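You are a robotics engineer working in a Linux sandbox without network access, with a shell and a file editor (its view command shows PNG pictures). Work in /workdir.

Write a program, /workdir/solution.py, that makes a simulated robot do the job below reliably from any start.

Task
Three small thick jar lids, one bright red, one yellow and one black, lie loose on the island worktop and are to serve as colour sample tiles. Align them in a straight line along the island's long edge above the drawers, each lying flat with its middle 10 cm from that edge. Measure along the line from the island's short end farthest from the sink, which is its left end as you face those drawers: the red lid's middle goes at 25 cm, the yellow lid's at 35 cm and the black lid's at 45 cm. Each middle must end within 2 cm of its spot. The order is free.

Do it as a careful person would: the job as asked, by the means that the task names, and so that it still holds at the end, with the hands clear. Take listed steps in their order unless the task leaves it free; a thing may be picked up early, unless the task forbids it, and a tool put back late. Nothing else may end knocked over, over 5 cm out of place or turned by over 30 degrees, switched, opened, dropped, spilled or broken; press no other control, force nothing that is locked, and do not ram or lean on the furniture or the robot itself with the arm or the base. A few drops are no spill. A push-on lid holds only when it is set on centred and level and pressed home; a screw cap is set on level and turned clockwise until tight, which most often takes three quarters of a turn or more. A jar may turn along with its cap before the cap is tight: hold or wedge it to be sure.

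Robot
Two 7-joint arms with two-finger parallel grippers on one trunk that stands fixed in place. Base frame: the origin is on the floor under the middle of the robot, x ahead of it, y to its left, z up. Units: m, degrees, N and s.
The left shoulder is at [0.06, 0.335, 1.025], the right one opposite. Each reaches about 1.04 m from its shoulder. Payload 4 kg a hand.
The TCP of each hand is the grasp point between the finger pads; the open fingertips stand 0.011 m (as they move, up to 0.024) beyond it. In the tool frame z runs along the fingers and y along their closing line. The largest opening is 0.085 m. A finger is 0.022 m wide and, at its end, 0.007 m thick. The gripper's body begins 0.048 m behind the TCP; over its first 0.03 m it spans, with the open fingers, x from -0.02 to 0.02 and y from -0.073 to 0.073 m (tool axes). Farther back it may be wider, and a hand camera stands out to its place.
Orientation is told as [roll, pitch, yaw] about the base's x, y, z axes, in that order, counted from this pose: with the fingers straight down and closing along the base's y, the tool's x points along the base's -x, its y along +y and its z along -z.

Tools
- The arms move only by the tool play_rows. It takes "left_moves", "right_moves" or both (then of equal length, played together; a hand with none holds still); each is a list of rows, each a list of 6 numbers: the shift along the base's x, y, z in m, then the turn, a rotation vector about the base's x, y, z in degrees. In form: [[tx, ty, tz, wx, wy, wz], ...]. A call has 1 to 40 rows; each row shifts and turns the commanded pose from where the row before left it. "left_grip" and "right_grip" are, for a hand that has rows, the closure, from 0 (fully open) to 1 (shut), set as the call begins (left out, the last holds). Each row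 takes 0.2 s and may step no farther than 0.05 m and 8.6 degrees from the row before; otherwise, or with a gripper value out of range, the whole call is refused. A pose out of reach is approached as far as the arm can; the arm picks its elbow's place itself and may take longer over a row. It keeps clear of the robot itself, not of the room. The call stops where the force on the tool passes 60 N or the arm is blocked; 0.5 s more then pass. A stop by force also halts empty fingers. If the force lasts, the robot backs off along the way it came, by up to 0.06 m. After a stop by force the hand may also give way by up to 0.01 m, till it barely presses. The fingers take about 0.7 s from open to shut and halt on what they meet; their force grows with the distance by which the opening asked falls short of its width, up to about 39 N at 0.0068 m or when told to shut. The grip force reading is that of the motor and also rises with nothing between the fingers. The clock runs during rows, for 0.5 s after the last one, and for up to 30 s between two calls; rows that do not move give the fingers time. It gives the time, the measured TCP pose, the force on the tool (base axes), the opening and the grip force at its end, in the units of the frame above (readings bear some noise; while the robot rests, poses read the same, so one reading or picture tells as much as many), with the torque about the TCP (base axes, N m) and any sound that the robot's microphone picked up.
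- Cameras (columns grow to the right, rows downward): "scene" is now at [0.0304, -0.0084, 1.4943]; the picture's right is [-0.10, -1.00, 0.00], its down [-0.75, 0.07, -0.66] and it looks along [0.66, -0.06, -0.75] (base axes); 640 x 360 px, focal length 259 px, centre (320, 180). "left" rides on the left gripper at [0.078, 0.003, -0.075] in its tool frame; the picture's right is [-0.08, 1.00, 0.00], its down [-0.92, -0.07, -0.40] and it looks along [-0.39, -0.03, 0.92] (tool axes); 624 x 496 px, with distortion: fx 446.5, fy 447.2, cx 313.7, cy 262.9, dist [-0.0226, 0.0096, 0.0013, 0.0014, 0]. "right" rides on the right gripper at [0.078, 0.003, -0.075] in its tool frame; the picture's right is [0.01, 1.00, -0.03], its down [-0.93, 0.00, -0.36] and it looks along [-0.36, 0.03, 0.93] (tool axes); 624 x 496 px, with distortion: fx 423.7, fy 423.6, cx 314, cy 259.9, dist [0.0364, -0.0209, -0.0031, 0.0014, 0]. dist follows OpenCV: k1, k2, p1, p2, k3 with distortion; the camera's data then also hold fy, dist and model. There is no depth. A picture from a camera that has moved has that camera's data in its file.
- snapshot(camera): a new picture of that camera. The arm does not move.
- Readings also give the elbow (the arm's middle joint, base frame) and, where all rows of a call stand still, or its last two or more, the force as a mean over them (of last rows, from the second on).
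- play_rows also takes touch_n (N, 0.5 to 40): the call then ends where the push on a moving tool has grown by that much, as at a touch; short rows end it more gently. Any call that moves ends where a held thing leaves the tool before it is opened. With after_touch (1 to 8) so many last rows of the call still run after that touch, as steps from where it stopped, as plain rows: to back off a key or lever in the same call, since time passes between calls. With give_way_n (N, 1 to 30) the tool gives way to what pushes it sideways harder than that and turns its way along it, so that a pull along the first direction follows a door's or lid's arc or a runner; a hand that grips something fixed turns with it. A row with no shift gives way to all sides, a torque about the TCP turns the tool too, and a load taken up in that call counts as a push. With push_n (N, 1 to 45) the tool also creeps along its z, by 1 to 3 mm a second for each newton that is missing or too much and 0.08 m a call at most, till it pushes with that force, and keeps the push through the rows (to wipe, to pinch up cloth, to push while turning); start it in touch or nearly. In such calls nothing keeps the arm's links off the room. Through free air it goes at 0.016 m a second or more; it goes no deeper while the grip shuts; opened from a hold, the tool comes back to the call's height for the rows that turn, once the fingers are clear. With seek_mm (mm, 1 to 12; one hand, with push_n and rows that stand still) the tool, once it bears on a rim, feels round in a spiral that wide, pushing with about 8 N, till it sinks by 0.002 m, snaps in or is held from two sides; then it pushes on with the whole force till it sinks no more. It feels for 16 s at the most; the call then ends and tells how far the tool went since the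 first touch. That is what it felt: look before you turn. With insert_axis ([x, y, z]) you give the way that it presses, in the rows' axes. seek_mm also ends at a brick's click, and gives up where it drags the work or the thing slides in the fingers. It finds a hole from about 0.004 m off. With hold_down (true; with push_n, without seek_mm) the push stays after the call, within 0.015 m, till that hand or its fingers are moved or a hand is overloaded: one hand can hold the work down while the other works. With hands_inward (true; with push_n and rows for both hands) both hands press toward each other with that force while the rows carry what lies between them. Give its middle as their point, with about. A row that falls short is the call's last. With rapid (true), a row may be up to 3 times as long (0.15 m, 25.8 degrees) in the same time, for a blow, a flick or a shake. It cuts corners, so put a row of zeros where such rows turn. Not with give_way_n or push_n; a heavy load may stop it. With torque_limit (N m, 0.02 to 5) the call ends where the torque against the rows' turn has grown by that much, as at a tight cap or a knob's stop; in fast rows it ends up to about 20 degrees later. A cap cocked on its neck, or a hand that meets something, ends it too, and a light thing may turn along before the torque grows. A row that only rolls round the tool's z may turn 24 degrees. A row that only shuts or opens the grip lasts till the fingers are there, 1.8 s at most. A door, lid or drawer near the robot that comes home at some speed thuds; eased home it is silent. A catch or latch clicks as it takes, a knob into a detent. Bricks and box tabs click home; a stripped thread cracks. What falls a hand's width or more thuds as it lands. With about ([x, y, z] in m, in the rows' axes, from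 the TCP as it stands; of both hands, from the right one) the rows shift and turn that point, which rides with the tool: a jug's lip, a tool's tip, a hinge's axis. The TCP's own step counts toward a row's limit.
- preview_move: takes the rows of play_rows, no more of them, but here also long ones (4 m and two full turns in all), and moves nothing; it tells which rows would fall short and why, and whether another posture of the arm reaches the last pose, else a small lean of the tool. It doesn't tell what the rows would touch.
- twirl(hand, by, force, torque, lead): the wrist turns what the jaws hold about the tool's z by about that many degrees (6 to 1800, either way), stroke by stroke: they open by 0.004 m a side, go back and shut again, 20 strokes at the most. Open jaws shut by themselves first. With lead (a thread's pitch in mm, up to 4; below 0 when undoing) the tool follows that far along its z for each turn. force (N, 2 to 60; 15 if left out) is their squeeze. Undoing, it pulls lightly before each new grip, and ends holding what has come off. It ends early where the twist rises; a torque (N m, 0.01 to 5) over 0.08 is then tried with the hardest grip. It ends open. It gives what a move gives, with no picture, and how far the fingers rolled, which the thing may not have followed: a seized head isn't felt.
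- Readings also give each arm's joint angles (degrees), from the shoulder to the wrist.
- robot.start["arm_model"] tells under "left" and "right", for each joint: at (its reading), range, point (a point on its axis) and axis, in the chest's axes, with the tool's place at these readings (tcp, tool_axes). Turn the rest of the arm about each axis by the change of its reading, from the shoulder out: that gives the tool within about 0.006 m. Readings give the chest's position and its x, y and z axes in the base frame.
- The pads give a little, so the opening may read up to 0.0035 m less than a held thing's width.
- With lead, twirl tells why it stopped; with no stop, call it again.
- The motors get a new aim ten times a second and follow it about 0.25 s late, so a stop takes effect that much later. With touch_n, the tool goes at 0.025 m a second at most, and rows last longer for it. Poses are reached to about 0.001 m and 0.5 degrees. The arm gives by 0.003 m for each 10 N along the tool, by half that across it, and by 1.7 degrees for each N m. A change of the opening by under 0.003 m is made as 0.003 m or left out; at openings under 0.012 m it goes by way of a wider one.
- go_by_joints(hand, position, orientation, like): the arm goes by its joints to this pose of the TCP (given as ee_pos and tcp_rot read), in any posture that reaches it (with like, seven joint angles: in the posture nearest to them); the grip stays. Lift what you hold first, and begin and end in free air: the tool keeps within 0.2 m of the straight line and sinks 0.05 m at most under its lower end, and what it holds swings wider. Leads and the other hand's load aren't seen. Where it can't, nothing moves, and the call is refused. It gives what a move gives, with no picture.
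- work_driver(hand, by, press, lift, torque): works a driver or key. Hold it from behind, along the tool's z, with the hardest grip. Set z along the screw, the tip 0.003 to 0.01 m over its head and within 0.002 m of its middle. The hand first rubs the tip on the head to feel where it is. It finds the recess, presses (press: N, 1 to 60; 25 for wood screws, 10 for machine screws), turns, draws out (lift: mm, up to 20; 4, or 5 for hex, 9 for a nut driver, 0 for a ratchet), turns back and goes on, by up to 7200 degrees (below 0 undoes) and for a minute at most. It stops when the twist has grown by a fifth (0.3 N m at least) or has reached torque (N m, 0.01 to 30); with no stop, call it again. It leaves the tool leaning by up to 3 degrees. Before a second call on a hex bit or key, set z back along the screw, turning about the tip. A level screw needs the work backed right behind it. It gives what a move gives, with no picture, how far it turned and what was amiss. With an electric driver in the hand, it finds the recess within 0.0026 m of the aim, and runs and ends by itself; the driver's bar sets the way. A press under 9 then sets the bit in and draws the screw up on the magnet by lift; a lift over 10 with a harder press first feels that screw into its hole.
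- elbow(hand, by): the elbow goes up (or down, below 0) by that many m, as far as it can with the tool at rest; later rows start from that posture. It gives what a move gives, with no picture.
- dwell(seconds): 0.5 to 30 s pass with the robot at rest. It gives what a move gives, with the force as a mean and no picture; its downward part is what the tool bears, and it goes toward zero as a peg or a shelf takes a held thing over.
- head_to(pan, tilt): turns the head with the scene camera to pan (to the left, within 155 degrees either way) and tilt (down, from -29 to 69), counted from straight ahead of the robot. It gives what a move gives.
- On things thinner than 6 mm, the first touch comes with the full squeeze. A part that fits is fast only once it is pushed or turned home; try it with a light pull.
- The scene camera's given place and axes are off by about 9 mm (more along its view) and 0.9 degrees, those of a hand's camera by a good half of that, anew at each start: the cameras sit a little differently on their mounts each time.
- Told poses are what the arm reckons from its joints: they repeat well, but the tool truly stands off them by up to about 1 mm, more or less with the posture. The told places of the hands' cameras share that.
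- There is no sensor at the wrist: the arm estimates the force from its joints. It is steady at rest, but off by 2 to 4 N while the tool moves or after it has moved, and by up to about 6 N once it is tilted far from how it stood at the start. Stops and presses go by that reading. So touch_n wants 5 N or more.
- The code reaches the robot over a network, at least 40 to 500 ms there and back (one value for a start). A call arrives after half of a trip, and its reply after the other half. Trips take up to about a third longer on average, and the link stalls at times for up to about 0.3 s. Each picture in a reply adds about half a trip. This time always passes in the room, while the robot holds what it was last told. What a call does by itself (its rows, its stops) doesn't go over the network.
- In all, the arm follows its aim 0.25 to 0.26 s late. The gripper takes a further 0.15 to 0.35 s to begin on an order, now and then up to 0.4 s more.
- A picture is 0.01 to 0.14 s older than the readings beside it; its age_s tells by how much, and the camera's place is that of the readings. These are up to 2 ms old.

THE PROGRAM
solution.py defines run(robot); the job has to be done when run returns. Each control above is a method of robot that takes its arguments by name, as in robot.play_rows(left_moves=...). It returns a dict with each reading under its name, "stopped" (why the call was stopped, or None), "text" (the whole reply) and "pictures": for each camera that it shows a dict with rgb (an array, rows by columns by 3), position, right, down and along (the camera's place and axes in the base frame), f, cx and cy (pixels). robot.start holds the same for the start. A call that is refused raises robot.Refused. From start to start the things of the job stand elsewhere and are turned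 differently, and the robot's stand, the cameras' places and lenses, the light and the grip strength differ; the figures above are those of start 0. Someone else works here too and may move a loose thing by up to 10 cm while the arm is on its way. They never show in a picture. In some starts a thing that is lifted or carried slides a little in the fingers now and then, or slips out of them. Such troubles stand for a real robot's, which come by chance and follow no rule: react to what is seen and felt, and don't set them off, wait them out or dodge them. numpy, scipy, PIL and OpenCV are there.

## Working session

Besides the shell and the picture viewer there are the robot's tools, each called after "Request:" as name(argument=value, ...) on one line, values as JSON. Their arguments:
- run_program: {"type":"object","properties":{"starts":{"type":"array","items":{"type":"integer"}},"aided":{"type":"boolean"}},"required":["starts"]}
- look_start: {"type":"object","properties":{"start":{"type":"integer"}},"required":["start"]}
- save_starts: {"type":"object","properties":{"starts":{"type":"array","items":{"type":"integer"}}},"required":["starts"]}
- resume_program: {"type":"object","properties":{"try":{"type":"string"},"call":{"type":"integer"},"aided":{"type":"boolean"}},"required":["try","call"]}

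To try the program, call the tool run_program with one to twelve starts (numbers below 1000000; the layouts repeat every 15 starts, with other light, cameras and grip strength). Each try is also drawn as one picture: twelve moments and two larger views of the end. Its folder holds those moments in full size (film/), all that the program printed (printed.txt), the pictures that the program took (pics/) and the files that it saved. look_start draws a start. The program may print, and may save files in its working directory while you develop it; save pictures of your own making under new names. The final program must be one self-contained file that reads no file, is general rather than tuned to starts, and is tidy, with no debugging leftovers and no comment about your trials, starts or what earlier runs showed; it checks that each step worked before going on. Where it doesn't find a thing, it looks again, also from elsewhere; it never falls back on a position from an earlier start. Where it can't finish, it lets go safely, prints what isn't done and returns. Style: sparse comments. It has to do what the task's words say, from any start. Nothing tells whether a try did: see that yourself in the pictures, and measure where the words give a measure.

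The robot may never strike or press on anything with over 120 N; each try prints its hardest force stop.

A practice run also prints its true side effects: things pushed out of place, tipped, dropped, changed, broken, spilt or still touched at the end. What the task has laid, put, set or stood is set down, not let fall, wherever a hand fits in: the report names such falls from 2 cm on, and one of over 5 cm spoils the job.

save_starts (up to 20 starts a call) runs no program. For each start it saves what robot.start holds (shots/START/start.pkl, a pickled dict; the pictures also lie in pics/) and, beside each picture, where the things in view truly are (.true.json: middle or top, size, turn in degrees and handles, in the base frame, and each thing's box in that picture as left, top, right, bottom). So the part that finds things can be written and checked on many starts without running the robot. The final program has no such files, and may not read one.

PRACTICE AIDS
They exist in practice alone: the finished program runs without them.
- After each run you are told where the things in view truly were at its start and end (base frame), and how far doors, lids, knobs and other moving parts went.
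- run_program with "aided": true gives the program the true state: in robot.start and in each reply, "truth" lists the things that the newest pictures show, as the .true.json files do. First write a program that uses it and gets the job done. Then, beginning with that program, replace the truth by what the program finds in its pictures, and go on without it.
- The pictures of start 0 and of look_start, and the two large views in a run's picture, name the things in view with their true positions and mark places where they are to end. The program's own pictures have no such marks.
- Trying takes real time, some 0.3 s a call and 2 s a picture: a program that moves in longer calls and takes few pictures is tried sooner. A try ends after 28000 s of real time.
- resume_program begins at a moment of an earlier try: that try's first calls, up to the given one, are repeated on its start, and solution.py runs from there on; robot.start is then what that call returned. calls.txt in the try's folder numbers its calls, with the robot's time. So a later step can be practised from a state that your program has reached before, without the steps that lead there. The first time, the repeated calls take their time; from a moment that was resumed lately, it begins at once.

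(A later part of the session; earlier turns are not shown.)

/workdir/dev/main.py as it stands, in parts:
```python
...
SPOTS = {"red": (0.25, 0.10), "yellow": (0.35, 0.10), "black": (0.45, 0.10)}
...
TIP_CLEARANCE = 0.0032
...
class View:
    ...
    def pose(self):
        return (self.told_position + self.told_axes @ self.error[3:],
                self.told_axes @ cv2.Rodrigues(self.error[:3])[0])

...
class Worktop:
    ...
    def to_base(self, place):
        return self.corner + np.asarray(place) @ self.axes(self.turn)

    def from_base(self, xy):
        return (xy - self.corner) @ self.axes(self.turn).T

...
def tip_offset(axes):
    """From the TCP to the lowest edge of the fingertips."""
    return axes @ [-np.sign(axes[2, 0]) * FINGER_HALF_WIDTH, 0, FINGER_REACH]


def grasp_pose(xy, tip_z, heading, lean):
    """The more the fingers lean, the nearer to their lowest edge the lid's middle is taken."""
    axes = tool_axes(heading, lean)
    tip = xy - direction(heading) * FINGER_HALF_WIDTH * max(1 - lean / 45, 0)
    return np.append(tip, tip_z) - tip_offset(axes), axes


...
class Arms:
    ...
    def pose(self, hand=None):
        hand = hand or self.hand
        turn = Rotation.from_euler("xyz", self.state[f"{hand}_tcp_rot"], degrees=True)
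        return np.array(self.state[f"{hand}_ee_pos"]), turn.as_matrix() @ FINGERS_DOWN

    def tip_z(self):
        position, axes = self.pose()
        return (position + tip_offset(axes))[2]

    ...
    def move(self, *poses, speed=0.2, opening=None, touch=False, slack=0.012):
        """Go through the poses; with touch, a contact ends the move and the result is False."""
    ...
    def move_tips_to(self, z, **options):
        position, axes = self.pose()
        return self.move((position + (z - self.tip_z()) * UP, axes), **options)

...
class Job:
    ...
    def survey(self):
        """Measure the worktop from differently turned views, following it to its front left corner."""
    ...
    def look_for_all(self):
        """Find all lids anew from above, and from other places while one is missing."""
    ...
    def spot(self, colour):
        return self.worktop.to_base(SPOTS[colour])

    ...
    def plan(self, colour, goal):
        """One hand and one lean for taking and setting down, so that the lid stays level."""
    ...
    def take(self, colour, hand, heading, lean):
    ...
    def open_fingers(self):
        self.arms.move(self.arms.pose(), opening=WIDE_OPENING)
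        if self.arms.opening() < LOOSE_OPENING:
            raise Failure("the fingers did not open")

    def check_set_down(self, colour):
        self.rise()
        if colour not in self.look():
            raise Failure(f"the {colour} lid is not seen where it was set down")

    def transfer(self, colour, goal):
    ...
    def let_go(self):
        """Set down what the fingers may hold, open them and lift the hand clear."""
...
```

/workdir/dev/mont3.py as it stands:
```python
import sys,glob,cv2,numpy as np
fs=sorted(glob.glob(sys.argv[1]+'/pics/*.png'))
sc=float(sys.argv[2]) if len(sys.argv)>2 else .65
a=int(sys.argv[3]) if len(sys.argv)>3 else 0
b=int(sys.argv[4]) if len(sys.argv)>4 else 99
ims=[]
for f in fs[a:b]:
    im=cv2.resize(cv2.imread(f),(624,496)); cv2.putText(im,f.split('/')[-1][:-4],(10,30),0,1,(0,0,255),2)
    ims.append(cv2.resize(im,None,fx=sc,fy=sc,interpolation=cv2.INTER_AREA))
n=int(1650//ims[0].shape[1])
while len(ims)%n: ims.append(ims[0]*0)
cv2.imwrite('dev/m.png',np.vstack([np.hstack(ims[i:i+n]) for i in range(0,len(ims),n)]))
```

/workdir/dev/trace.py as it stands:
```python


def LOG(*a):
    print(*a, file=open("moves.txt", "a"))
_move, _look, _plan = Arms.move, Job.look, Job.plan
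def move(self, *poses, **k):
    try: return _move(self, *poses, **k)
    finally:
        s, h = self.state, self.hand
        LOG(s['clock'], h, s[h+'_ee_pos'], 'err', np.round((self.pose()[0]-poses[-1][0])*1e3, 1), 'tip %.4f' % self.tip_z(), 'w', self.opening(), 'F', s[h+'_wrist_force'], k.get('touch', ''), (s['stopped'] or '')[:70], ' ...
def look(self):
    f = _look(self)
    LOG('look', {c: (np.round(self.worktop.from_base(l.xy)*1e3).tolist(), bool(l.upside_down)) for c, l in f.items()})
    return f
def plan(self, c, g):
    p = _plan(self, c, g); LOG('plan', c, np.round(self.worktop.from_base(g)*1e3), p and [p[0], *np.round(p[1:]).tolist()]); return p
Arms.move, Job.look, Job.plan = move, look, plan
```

Request:
run_program(starts=[0,18,27], aided=true)

```text
start 0: the program ran to its end; ended at 501 s after 193 calls; force stops 0; side effects: none; picture: runs/009_start0/film.png
truly, at the start (base frame, m): jar lid middle [0.698, -0.118, 0.907], turned -89.0 degrees; jar lid middle [0.665, 0.121, 0.907], turned -89.0 degrees; jar lid middle [0.687, -0.008, 0.907], turned -89.0 degrees
truly, at the end (base frame, m): jar lid middle [0.678, -0.103, 0.907], turned -65.0 degrees; jar lid middle [0.666, 0.11, 0.907], turned -100.0 degrees; jar lid middle [0.687, -0.008, 0.907], turned -89.0 degrees; top tool cabinet drawer middle [0.744, -0.008, 0.773], slid to 0.0 (shut 0.0, open 0.475); trout print middle [0.88, 0.113, 0.902], its own corners [[0.726, 0.199, 0.902], [0.759, -0.014, 0.902], [1.034, 0.027, 0.902], [1.002, 0.241, 0.902]], 100% lying open; second tool cabinet drawer middle [0.744, -0.008, 0.631], slid to 0.0 (shut 0.0, open 0.475)
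truly, parts that move: top tool cabinet drawer slides from 0 (shut) to 475 (open) mm: 0 at the start, 0 to 0 on the way, 0 at the end; second tool cabinet drawer slides from 0 (shut) to 475 (open) mm: 0 at the start, 0 to 0 on the way, 0 at the end; third tool cabinet drawer slides from 0 (shut) to 475 (open) mm: 0 at the start, 0 to 0 on the way, 0 at the end
a 193,161,17,t90 b 192,158,17,t90 c 192,158,17,t90 end 192,162,7,t180 1
a 194,162,17,t90 b 194,160,17,t90 c 194,160,17,t90 end 194,162,7,t0 0
a 197,161,17,t90 b 198,165,17,t90 c 197,162,17,t90 end 198,161,7,t180 1
a 201,161,17,t90 b 201,162,17,t90 c 201,162,17,t90 end 200,162,7,t0 0
a 425,167,16,t90 b 425,167,16,t90 c 425,167,16,t90 end 424,166,7,t180 1
a 421,166,17,t90 b 421,168,17,t90 c 422,163,16,t90 end 421,164,7,t0 0
a 416,164,17,t90 b 417,163,17,t90 c 417,163,17,t90 end 416,173,7,t180 1
a 413,172,16,t90 b 412,174,17,t90 c 412,174,17,t90 end 413,172,7,t0 0

start 18: the program ran to its end; ended at 523 s after 221 calls; force stops 0; side effects: none; picture: runs/009_start18/film.png
truly, at the start (base frame, m): jar lid middle [0.779, -0.083, 0.896], turned -84.0 degrees; jar lid middle [0.725, 0.153, 0.896], turned -84.0 degrees; jar lid middle [0.758, 0.025, 0.896], turned -84.0 degrees
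truly, at the end (base frame, m): jar lid middle [0.701, -0.179, 0.896], turned -76.0 degrees; jar lid middle [0.665, 0.151, 0.896], turned -80.0 degrees; jar lid middle [0.758, 0.025, 0.896], turned -84.0 degrees; top tool cabinet drawer middle [0.815, 0.031, 0.761], slid to 0.0 (shut 0.0, open 0.475); trout print middle [0.94, 0.164, 0.89], its own corners [[0.779, 0.236, 0.89], [0.83, 0.026, 0.89], [1.101, 0.092, 0.891], [1.05, 0.302, 0.891]], 100% lying open
truly, parts that move: top tool cabinet drawer slides from 0 (shut) to 475 (open) mm: 0 at the start, 0 to 0 on the way, 0 at the end; second tool cabinet drawer slides from 0 (shut) to 475 (open) mm: 0 at the start, 0 to 0 on the way, 0 at the end
a 161,128,9,t120 b 179,127,96,t180 c 179,127,96,t180 ! the yellow lid is not in the fingers end 179,127,96,t180 1
a 183,127,5,t90 b 184,129,5,t90 c 184,129,5,t90 end 182,128,96,t0 0
a 179,99,6,t90 b 178,103,5,t90 c 178,100,5,t90 end 180,99,96,t180 1
a 182,99,7,t93 b 184,100,5,t90 c 184,100,5,t90 end 183,101,96,t0 0
a 520,102,7,t90 b 520,105,5,t90 c 520,105,5,t90 end 520,102,96,t180 1
a 517,104,6,t90 b 517,101,5,t90 c 517,101,5,t90 end 517,110,96,t0 0
a 522,101,7,t90 b 522,104,5,t90 c 522,104,5,t90 end 521,100,96,t180 1
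a 515,103,7,t90 b 517,106,5,t88 c 517,105,5,t90 end 515,103,96,t0 0

start 27: the program ran to its end; ended at 463 s after 183 calls; force stops 0; side effects: none; picture: runs/009_start27/film.png
truly, at the start (base frame, m): jar lid middle [0.687, -0.126, 0.911], turned -91.0 degrees; jar lid middle [0.662, 0.115, 0.911], turned -91.0 degrees; jar lid middle [0.679, -0.016, 0.911], turned -91.0 degrees
truly, at the end (base frame, m): jar lid middle [0.661, -0.137, 0.911], turned -78.0 degrees; jar lid middle [0.665, 0.129, 0.911], turned 59.0 degrees; jar lid middle [0.679, -0.016, 0.911], turned -91.0 degrees; top tool cabinet drawer middle [0.737, -0.017, 0.777], slid to 0.0 (shut 0.0, open 0.475); trout print middle [0.877, 0.1, 0.906], its own corners [[0.726, 0.191, 0.906], [0.751, -0.023, 0.906], [1.028, 0.009, 0.906], [1.003, 0.224, 0.906]], 100% lying open; second tool cabinet drawer middle [0.737, -0.017, 0.635], slid to 0.0 (shut 0.0, open 0.475)
truly, parts that move: top tool cabinet drawer slides from 0 (shut) to 475 (open) mm: 0 at the start, 0 to 0 on the way, 0 at the end; second tool cabinet drawer slides from 0 (shut) to 475 (open) mm: 0 at the start, 0 to 0 on the way, 0 at the end
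! stopped in row 11 (left hand): the held thing left the tool; end 184,162,11,t0 0
a 180,161,20,t90 b 180,161,20,t90 c 180,161,20,t90 end 180,163,11,t180 1
a 176,164,20,t90 b 176,168,20,t90 c 175,167,20,t90 end 177,164,11,t0 0
a 175,164,21,t90 b 175,165,21,t90 c 175,165,21,t90 end 175,164,11,t180 1
a 438,167,21,t90 b 436,171,20,t90 c 436,170,20,t90 end 437,167,11,t180 1
a 441,167,21,t90 b 440,170,21,t90 c 441,166,21,t90 ! stopped in row 26 (right hand): the held thing left the tool end 435,164,11,t0 0
a 435,163,21,t96 b 436,165,21,t90 c 436,165,21,t90 end 437,164,11,t180 1
a 440,165,21,t90 b 439,169,20,t90 c 440,168,20,t90 end 441,165,11,t0 0
```

```bash
cd /workdir && cat > dev/stage_slip.py <<'E'


def run(robot):
    job = Job(robot); job.survey(); job.look_for_all(); W = job.worktop
    home = {c: l.xy for c, l in job.lids.items()}; n = 0
    for k in range(10):
        for c in SPOTS:
            goal = home[c] if k % 2 else job.spot(c)
            if k == 1 and c == 'yellow' or k == 3 and c == 'black': goal = W.to_base((.2 + k * .02, .28))
            n += 1
            try: job.transfer(c, goal)
            except Failure as e:
                p, a = job.arms.pose(); at = W.from_base((p + tip_offset(a))[:2]); h = job.arms.tip_z() - job.felt_z[job.arms.hand]
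                job.let_go(); job.look_for_all()
                T = [t for t in robot.snapshot(camera=job.arms.hand)['truth'] if t['name'] == 'jar lid']
                t = T[list(SPOTS).index(c)] if len(T) == 3 else None
                print(n, c, 'slip' if 'left the tool' in str(e) else e, 'h%d' % (h * 1e3), t and (np.round((W.from_base(np.array(t['centre'][:2])) - at) * 1e3).tolist(), t['tilt']), c in job.lids and bool(job.lids[c].upside_down))
                if len(job.lids) < 3: return
E
cat dev/main.py dev/trace.py dev/stage_slip.py > solution.py; python -c "import solution"
```

```text
(no output)
```

Request:
run_program(starts=[3,18,25,27,103], aided=true)

```text
start 3: the program ran to its end; ended at 708 s after 343 calls; force stops 0; side effects: reference was pushed out of place; picture: runs/010_start3/film.png
truly, at the start (base frame, m): jar lid middle [0.779, -0.083, 0.896], turned -84.0 degrees; jar lid middle [0.725, 0.153, 0.896], turned -84.0 degrees; jar lid middle [0.758, 0.025, 0.896], turned -84.0 degrees
truly, at the end (base frame, m): jar lid middle [0.775, -0.084, 0.896], turned -78.0 degrees; jar lid middle [0.686, -0.008, 0.896], turned -93.0 degrees; jar lid middle [0.758, 0.025, 0.896], turned -75.0 degrees; trout print middle [0.847, -0.086, 0.89], its own corners [[0.72, 0.038, 0.89], [0.695, -0.177, 0.89], [0.973, -0.209, 0.891], [0.998, 0.005, 0.891]], 100% lying open; top tool cabinet drawer middle [0.815, 0.031, 0.761], slid to 0.0 (shut 0.0, open 0.475); second tool cabinet drawer middle [0.815, 0.031, 0.619], slid to 0.0 (shut 0.0, open 0.475)
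truly, parts that move: top tool cabinet drawer slides from 0 (shut) to 475 (open) mm: 0 at the start, 0 to 0 on the way, 0 at the end; second tool cabinet drawer slides from 0 (shut) to 475 (open) mm: 0 at the start, 0 to 0 on the way, 0 at the end; third tool cabinet drawer slides from 0 (shut) to 475 (open) mm: 0 at the start, 0 to 0 on the way, 0 at the end
6 black slip h28 ([52.0, -28.0], 0) False
13 red slip h28 ([3.0, 13.0], 0) False
18 black the black lid does not lie as it was seen h27 ([39.0, 14.0], 0) False
19 red slip h28 ([9.0, 13.0], 0) False
20 yellow slip h28 ([-10.0, -9.0], 0) False
27 black slip h28 ([-28.0, 24.0], 0) False
29 yellow slip h28 ([-2.0, 13.0], 0) False

start 18: the program ran to its end; ended at 675 s after 343 calls; force stops 0; side effects: none; picture: runs/010_start18/film.png
truly, at the start (base frame, m): jar lid middle [0.779, -0.083, 0.896], turned -84.0 degrees; jar lid middle [0.725, 0.153, 0.896], turned -84.0 degrees; jar lid middle [0.758, 0.025, 0.896], turned -84.0 degrees
truly, at the end (base frame, m): jar lid middle [0.777, -0.081, 0.896], turned -45.0 degrees; jar lid middle [0.726, 0.154, 0.896], turned -75.0 degrees; jar lid middle [0.764, 0.038, 0.896], turned -85.0 degrees; top tool cabinet drawer middle [0.815, 0.031, 0.761], slid to 0.0 (shut 0.0, open 0.475); trout print middle [0.948, 0.18, 0.89], its own corners [[0.793, 0.266, 0.89], [0.826, 0.052, 0.89], [1.102, 0.095, 0.891], [1.069, 0.308, 0.891]], 100% lying open; second tool cabinet drawer middle [0.815, 0.031, 0.619], slid to 0.0 (shut 0.0, open 0.475)
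truly, parts that move: top tool cabinet drawer slides from 0 (shut) to 475 (open) mm: 0 at the start, 0 to 0 on the way, 0 at the end; second tool cabinet drawer slides from 0 (shut) to 475 (open) mm: 0 at the start, 0 to 0 on the way, 0 at the end; third tool cabinet drawer slides from 0 (shut) to 475 (open) mm: 0 at the start, 0 to 0 on the way, 0 at the end
4 red slip h28 ([-10.0, 0.0], 0) False
25 red slip h28 ([62.0, 15.0], 0) False

start 25: the program ran to its end; ended at 647 s after 342 calls; force stops 0; side effects: none; picture: runs/010_start25/film.png
truly, at the start (base frame, m): jar lid middle [0.75, -0.151, 0.913], turned -95.0 degrees; jar lid middle [0.74, 0.09, 0.913], turned -95.0 degrees; jar lid middle [0.749, -0.041, 0.913], turned -95.0 degrees
truly, at the end (base frame, m): jar lid middle [0.749, -0.151, 0.913], turned -86.0 degrees; jar lid middle [0.74, 0.091, 0.913], turned -55.0 degrees; jar lid middle [0.664, -0.13, 0.913], turned -81.0 degrees; trout print middle [0.953, 0.063, 0.907], its own corners [[0.808, 0.164, 0.907], [0.819, -0.052, 0.907], [1.097, -0.037, 0.908], [1.086, 0.178, 0.908]], 100% lying open; top tool cabinet drawer middle [0.806, -0.046, 0.778], slid to 0.0 (shut 0.0, open 0.475)
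truly, parts that move: top tool cabinet drawer slides from 0 (shut) to 475 (open) mm: 0 at the start, 0 to 0 on the way, 0 at the end; second tool cabinet drawer slides from 0 (shut) to 475 (open) mm: 0 at the start, 0 to 0 on the way, 0 at the end; third tool cabinet drawer slides from 0 (shut) to 475 (open) mm: 0 at the start, 0 to 0 on the way, 0 at the end
2 yellow slip h28 ([-25.0, 19.0], 0) False
3 black slip h28 ([-21.0, -3.0], 0) False
4 red slip h28 ([-24.0, -13.0], 0) False
5 yellow slip h28 ([2.0, -11.0], 0) False
10 red slip h28 ([-36.0, -7.0], 0) False
12 black slip h27 ([38.0, -54.0], 0) False
21 black slip h28 ([-13.0, 15.0], 0) False
26 yellow slip h28 ([1.0, -1.0], 0) False
30 black slip h27 ([32.0, -40.0], 0) False

start 27: the program ran to its end; ended at 635 s after 330 calls; force stops 0; side effects: none; picture: runs/010_start27/film.png
truly, at the start (base frame, m): jar lid middle [0.687, -0.126, 0.911], turned -91.0 degrees; jar lid middle [0.662, 0.115, 0.911], turned -91.0 degrees; jar lid middle [0.679, -0.016, 0.911], turned -91.0 degrees
truly, at the end (base frame, m): jar lid middle [0.685, -0.126, 0.911], turned 2.0 degrees; jar lid middle [0.661, 0.116, 0.911], turned -14.0 degrees; jar lid middle [0.677, -0.016, 0.911], turned -61.0 degrees; top tool cabinet drawer middle [0.737, -0.017, 0.777], slid to 0.0 (shut 0.0, open 0.475); trout print middle [0.877, 0.1, 0.906], its own corners [[0.726, 0.191, 0.906], [0.751, -0.023, 0.906], [1.028, 0.009, 0.906], [1.003, 0.223, 0.906]], 100% lying open; second tool cabinet drawer middle [0.737, -0.017, 0.635], slid to 0.0 (shut 0.0, open 0.475)
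truly, parts that move: top tool cabinet drawer slides from 0 (shut) to 475 (open) mm: 0 at the start, 0 to 0 on the way, 0 at the end; second tool cabinet drawer slides from 0 (shut) to 475 (open) mm: 0 at the start, 0 to 0 on the way, 0 at the end; third tool cabinet drawer slides from 0 (shut) to 475 (open) mm: 0 at the start, 0 to 0 on the way, 0 at the end
2 yellow slip h27 ([-10.0, -1.0], 0) False
4 red slip h28 ([-9.0, -17.0], 180) True
11 yellow slip h28 ([15.0, 21.0], 180) True
21 black slip h28 ([-23.0, 46.0], 180) True
25 red slip h27 ([39.0, 26.0], 180) True
26 yellow slip h27 ([-51.0, 21.0], 180) True
27 black slip h28 ([2.0, -0.0], 180) True

start 103: the program ran to its end; ended at 675 s after 347 calls; force stops 0; side effects: none; picture: runs/010_start103/film.png
truly, at the start (base frame, m): jar lid middle [0.74, -0.122, 0.906], turned -89.0 degrees; jar lid middle [0.704, 0.118, 0.906], turned -89.0 degrees; jar lid middle [0.727, -0.012, 0.906], turned -89.0 degrees
truly, at the end (base frame, m): jar lid middle [0.739, -0.119, 0.906], turned -117.0 degrees; jar lid middle [0.704, 0.118, 0.906], turned -79.0 degrees; jar lid middle [0.726, -0.011, 0.906], turned -82.0 degrees; top tool cabinet drawer middle [0.785, -0.011, 0.771], slid to 0.0 (shut 0.0, open 0.475); trout print middle [0.917, 0.133, 0.901], its own corners [[0.771, 0.232, 0.901], [0.785, 0.016, 0.9], [1.063, 0.034, 0.901], [1.05, 0.249, 0.901]], 100% lying open; second tool cabinet drawer middle [0.785, -0.011, 0.63], slid to 0.0 (shut 0.0, open 0.475)
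truly, parts that move: top tool cabinet drawer slides from 0 (shut) to 475 (open) mm: 0 at the start, 0 to 0 on the way, 0 at the end; second tool cabinet drawer slides from 0 (shut) to 475 (open) mm: 0 at the start, 0 to 0 on the way, 0 at the end; third tool cabinet drawer slides from 0 (shut) to 475 (open) mm: 0 at the start, 0 to 0 on the way, 0 at the end
4 red slip h28 ([-45.0, -15.0], 0) False
20 yellow slip h28 ([6.0, 13.0], 0) False
```

```bash
cd /workdir && python dev/mont3.py runs/010_start3 .37 17 52; grep -n "plan" runs/010_start3/moves.txt | head -20
```

```text
10:plan red [250. 100.] ['right', 20.0, 19.0, 35.0]
26:plan yellow [350. 100.] ['left', 15.0, -15.0, -30.0]
42:plan black [450. 100.] ['left', 20.0, -24.0, -36.0]
53:plan red [428. 191.] ['right', 20.0, 35.0, 19.0]
64:plan yellow [220. 280.] ['left', 30.0, -30.0, -14.0]
75:plan black [318. 181.] ['left', 20.0, -36.0, -24.0]
85:plan red [250. 100.] ['right', 20.0, 19.0, 35.0]
96:plan yellow [350. 100.] ['left', 30.0, -14.0, -30.0]
107:plan black [450. 100.] ['left', 20.0, -32.0, -36.0]
118:plan red [428. 191.] ['right', 20.0, 35.0, 19.0]
129:plan yellow [189. 161.] ['left', 15.0, -30.0, -15.0]
140:plan black [260. 280.] ['left', 30.0, -36.0, -17.0]
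151:plan red [250. 100.] ['right', 20.0, 19.0, 35.0]
161:plan yellow [350. 100.] ['left', 15.0, -15.0, -30.0]
172:plan black [450. 100.] ['left', 30.0, -17.0, -36.0]
183:plan red [428. 191.] ['right', 20.0, 34.0, 19.0]
194:plan yellow [189. 161.] ['left', 15.0, -30.0, -15.0]
205:plan black [318. 181.] ['left', 20.0, -36.0, -24.0]
211:plan red [250. 100.] ['right', 20.0, 19.0, 35.0]
221:plan yellow [350. 100.] ['left', 15.0, -15.0, -30.0]
```

View /workdir/dev/m.png

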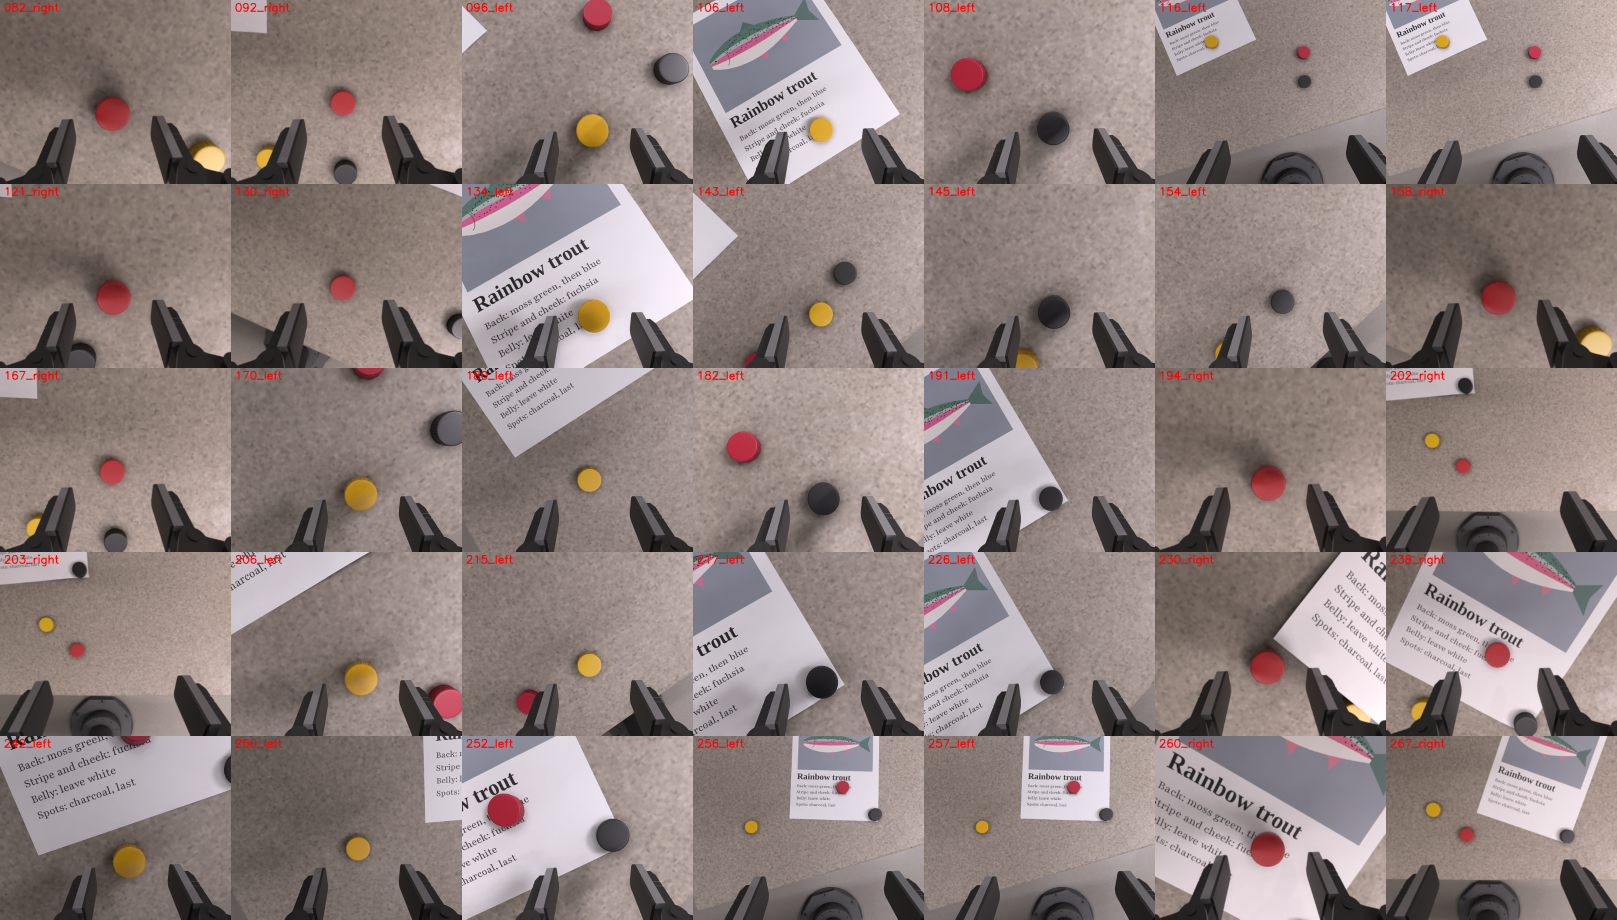

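```bash
cd /workdir && cat > dev/stage_paper.py <<'E'


def run(robot):
    job = Job(robot); job.survey(); job.look_for_all(); W = job.worktop; A = job.arms
    rng = np.random.default_rng(int(W.z * 1e6))
    def paper():
        t = [t for t in robot.snapshot(camera=A.hand)['truth'] if 'trout' in t['name']]
        return t and np.round(W.from_base(np.array(t[0]['centre'][:2])) * 1e3).astype(int).tolist()
    for k in range(10):
        c = 'yellow'; place = rng.uniform((.11, .235), (.29, .29)); goal = W.to_base(place)
        try:
            hand, lean, th, ph = job.plan(c, goal); job.take(c, hand, th, lean); z = job.felt_z[hand] + TIP_CLEARANCE
            A.move_tips_to(z + .02); A.move(grasp_pose(goal, z + .02, ph, lean), grasp_pose(goal, z + .003, ph, lean), speed=.1)
            job.open_fingers(); job.check_set_down(c); print(np.round(place * 1e3), paper(), end=' ')
            job.transfer(c, W.to_base((.2, .16))); print(paper())
        except Failure as e:
            job.let_go(); job.look_for_all(); print('!', str(e)[:50], paper())
E
cat dev/main.py dev/trace.py dev/stage_paper.py > solution.py; python -c "import solution"
```

```text
(no output)
```

Request:
run_program(starts=[0,6,8], aided=true)

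```text
start 0: the program ran to its end; ended at 414 s after 235 calls; force stops 0; side effects: none; picture: runs/011_start0/film.png
truly, at the start (base frame, m): jar lid middle [0.698, -0.118, 0.907], turned -89.0 degrees; jar lid middle [0.665, 0.121, 0.907], turned -89.0 degrees; jar lid middle [0.687, -0.008, 0.907], turned -89.0 degrees
truly, at the end (base frame, m): jar lid middle [0.698, -0.118, 0.907], turned -89.0 degrees; jar lid middle [0.666, 0.11, 0.907], turned -83.0 degrees; jar lid middle [0.687, -0.008, 0.907], turned -89.0 degrees; trout print middle [0.882, 0.115, 0.902], its own corners [[0.728, 0.202, 0.902], [0.759, -0.011, 0.902], [1.035, 0.028, 0.902], [1.005, 0.242, 0.902]], 100% lying open; top tool cabinet drawer middle [0.744, -0.008, 0.773], slid to 0.0 (shut 0.0, open 0.475); second tool cabinet drawer middle [0.744, -0.008, 0.631], slid to 0.0 (shut 0.0, open 0.475)
truly, parts that move: top tool cabinet drawer slides from 0 (shut) to 475 (open) mm: 0 at the start, 0 to 0 on the way, 0 at the end; second tool cabinet drawer slides from 0 (shut) to 475 (open) mm: 0 at the start, 0 to 0 on the way, 0 at the end; third tool cabinet drawer slides from 0 (shut) to 475 (open) mm: 0 at the start, 0 to 0 on the way, 0 at the end
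[225. 273.] [199, 375] [199, 375]
[179. 261.] [199, 375] [198, 375]
[135. 270.] [199, 376] [199, 376]
[235. 278.] [199, 376] [199, 376]
[284. 288.] [199, 376] [198, 376]
[256. 277.] [198, 376] [197, 377]
[234. 261.] [197, 377] [197, 377]
[225. 269.] [197, 377] [197, 377]
[163. 236.] [197, 377] [197, 377]
[110. 249.] [197, 377] [197, 377]

start 6: the program ran to its end; ended at 465 s after 240 calls; force stops 0; side effects: none; picture: runs/011_start6/film.png
truly, at the start (base frame, m): jar lid middle [0.738, -0.203, 0.905], turned -95.0 degrees; jar lid middle [0.728, 0.039, 0.905], turned -95.0 degrees; jar lid middle [0.737, -0.092, 0.905], turned -95.0 degrees
truly, at the end (base frame, m): jar lid middle [0.738, -0.203, 0.905], turned -95.0 degrees; jar lid middle [0.731, 0.04, 0.905], turned -87.0 degrees; jar lid middle [0.737, -0.092, 0.905], turned -95.0 degrees; trout print middle [0.961, 0.043, 0.9], its own corners [[0.825, 0.155, 0.9], [0.818, -0.061, 0.9], [1.097, -0.069, 0.9], [1.104, 0.147, 0.9]], 100% lying open; top tool cabinet drawer middle [0.795, -0.097, 0.771], slid to 0.0 (shut 0.0, open 0.475); second tool cabinet drawer middle [0.795, -0.097, 0.629], slid to 0.0 (shut 0.0, open 0.475)
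truly, parts that move: top tool cabinet drawer slides from 0 (shut) to 475 (open) mm: 0 at the start, 0 to 0 on the way, 0 at the end; second tool cabinet drawer slides from 0 (shut) to 475 (open) mm: 0 at the start, 0 to 0 on the way, 0 at the end; third tool cabinet drawer slides from 0 (shut) to 475 (open) mm: 0 at the start, 0 to 0 on the way, 0 at the end
[172. 275.] [199, 376] [199, 376]
[133. 263.] [199, 376] [200, 376]
[205. 281.] [200, 376] ! stopped in row 9 (left hand): the held thing left  [200, 376]
[220. 287.] [200, 376] [166, 391]
[267. 279.] [166, 391] [166, 391]
[111. 269.] [166, 391] [165, 391]
[230. 284.] [165, 391] ! stopped in row 10 (left hand): the held thing left []
[168. 287.] [165, 391] [165, 392]
[274. 241.] [165, 392] [165, 392]
[122. 256.] [165, 392] [165, 392]

start 8: the program ran to its end; ended at 149 s after 99 calls; force stops 0; side effects: none; picture: runs/011_start8/film.png
truly, at the start (base frame, m): jar lid middle [0.703, -0.029, 0.898], turned -84.0 degrees; jar lid middle [0.647, 0.206, 0.898], turned -84.0 degrees; jar lid middle [0.681, 0.079, 0.898], turned -84.0 degrees
truly, at the end (base frame, m): jar lid middle [0.703, -0.029, 0.898], turned -84.0 degrees; jar lid middle [0.69, 0.209, 0.908], turned -174.0 degrees; jar lid middle [0.681, 0.079, 0.898], turned -84.0 degrees; trout print middle [0.862, 0.22, 0.893], its own corners [[0.701, 0.291, 0.893], [0.753, 0.082, 0.893], [1.024, 0.148, 0.893], [0.972, 0.358, 0.893]], 100% lying open; top tool cabinet drawer middle [0.738, 0.085, 0.764], slid to 0.0 (shut 0.0, open 0.475)
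truly, parts that move: top tool cabinet drawer slides from 0 (shut) to 475 (open) mm: 0 at the start, 0 to 0 on the way, 0 at the end; second tool cabinet drawer slides from 0 (shut) to 475 (open) mm: 0 at the start, 0 to 0 on the way, 0 at the end
[177. 268.] [196, 375] ! stopped in row 5 (left hand): the held thing left  [196, 375]
! the yellow lid does not lie as it was seen [196, 375]
! the yellow lid does not lie as it was seen [196, 375]
! the yellow lid does not lie as it was seen [196, 375]
! the yellow lid does not lie as it was seen [196, 375]
! the yellow lid does not lie as it was seen [196, 375]
! the yellow lid does not lie as it was seen [196, 375]
! the yellow lid does not lie as it was seen [196, 375]
! the yellow lid does not lie as it was seen [196, 375]
! the yellow lid does not lie as it was seen [196, 375]
```

```bash
cd /workdir && python dev/mont3.py runs/011_start8 .65 14 26; grep look runs/011_start8/moves.txt | head -16
```

```text
look {'black': ([317.0, 180.0], False), 'yellow': ([186.0, 161.0], False), 'red': ([426.0, 190.0], False)}
look {'yellow': ([187.0, 160.0], False)}
look {'yellow': ([174.0, 269.0], False)}
look {'yellow': ([174.0, 269.0], False)}
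look {'black': ([317.0, 182.0], False), 'red': ([426.0, 191.0], False), 'yellow': ([186.0, 203.0], False)}
look {}
look {'black': ([317.0, 182.0], False), 'red': ([426.0, 191.0], False), 'yellow': ([186.0, 203.0], False)}
look {}
look {'black': ([317.0, 181.0], False), 'red': ([426.0, 191.0], False), 'yellow': ([186.0, 203.0], False)}
look {}
look {'black': ([317.0, 180.0], False), 'red': ([428.0, 191.0], False), 'yellow': ([186.0, 203.0], False)}
look {}
look {'black': ([317.0, 181.0], False), 'red': ([427.0, 191.0], False), 'yellow': ([185.0, 204.0], False)}
look {}
look {'black': ([317.0, 181.0], False), 'red': ([428.0, 191.0], False), 'yellow': ([186.0, 204.0], False)}
look {}
```

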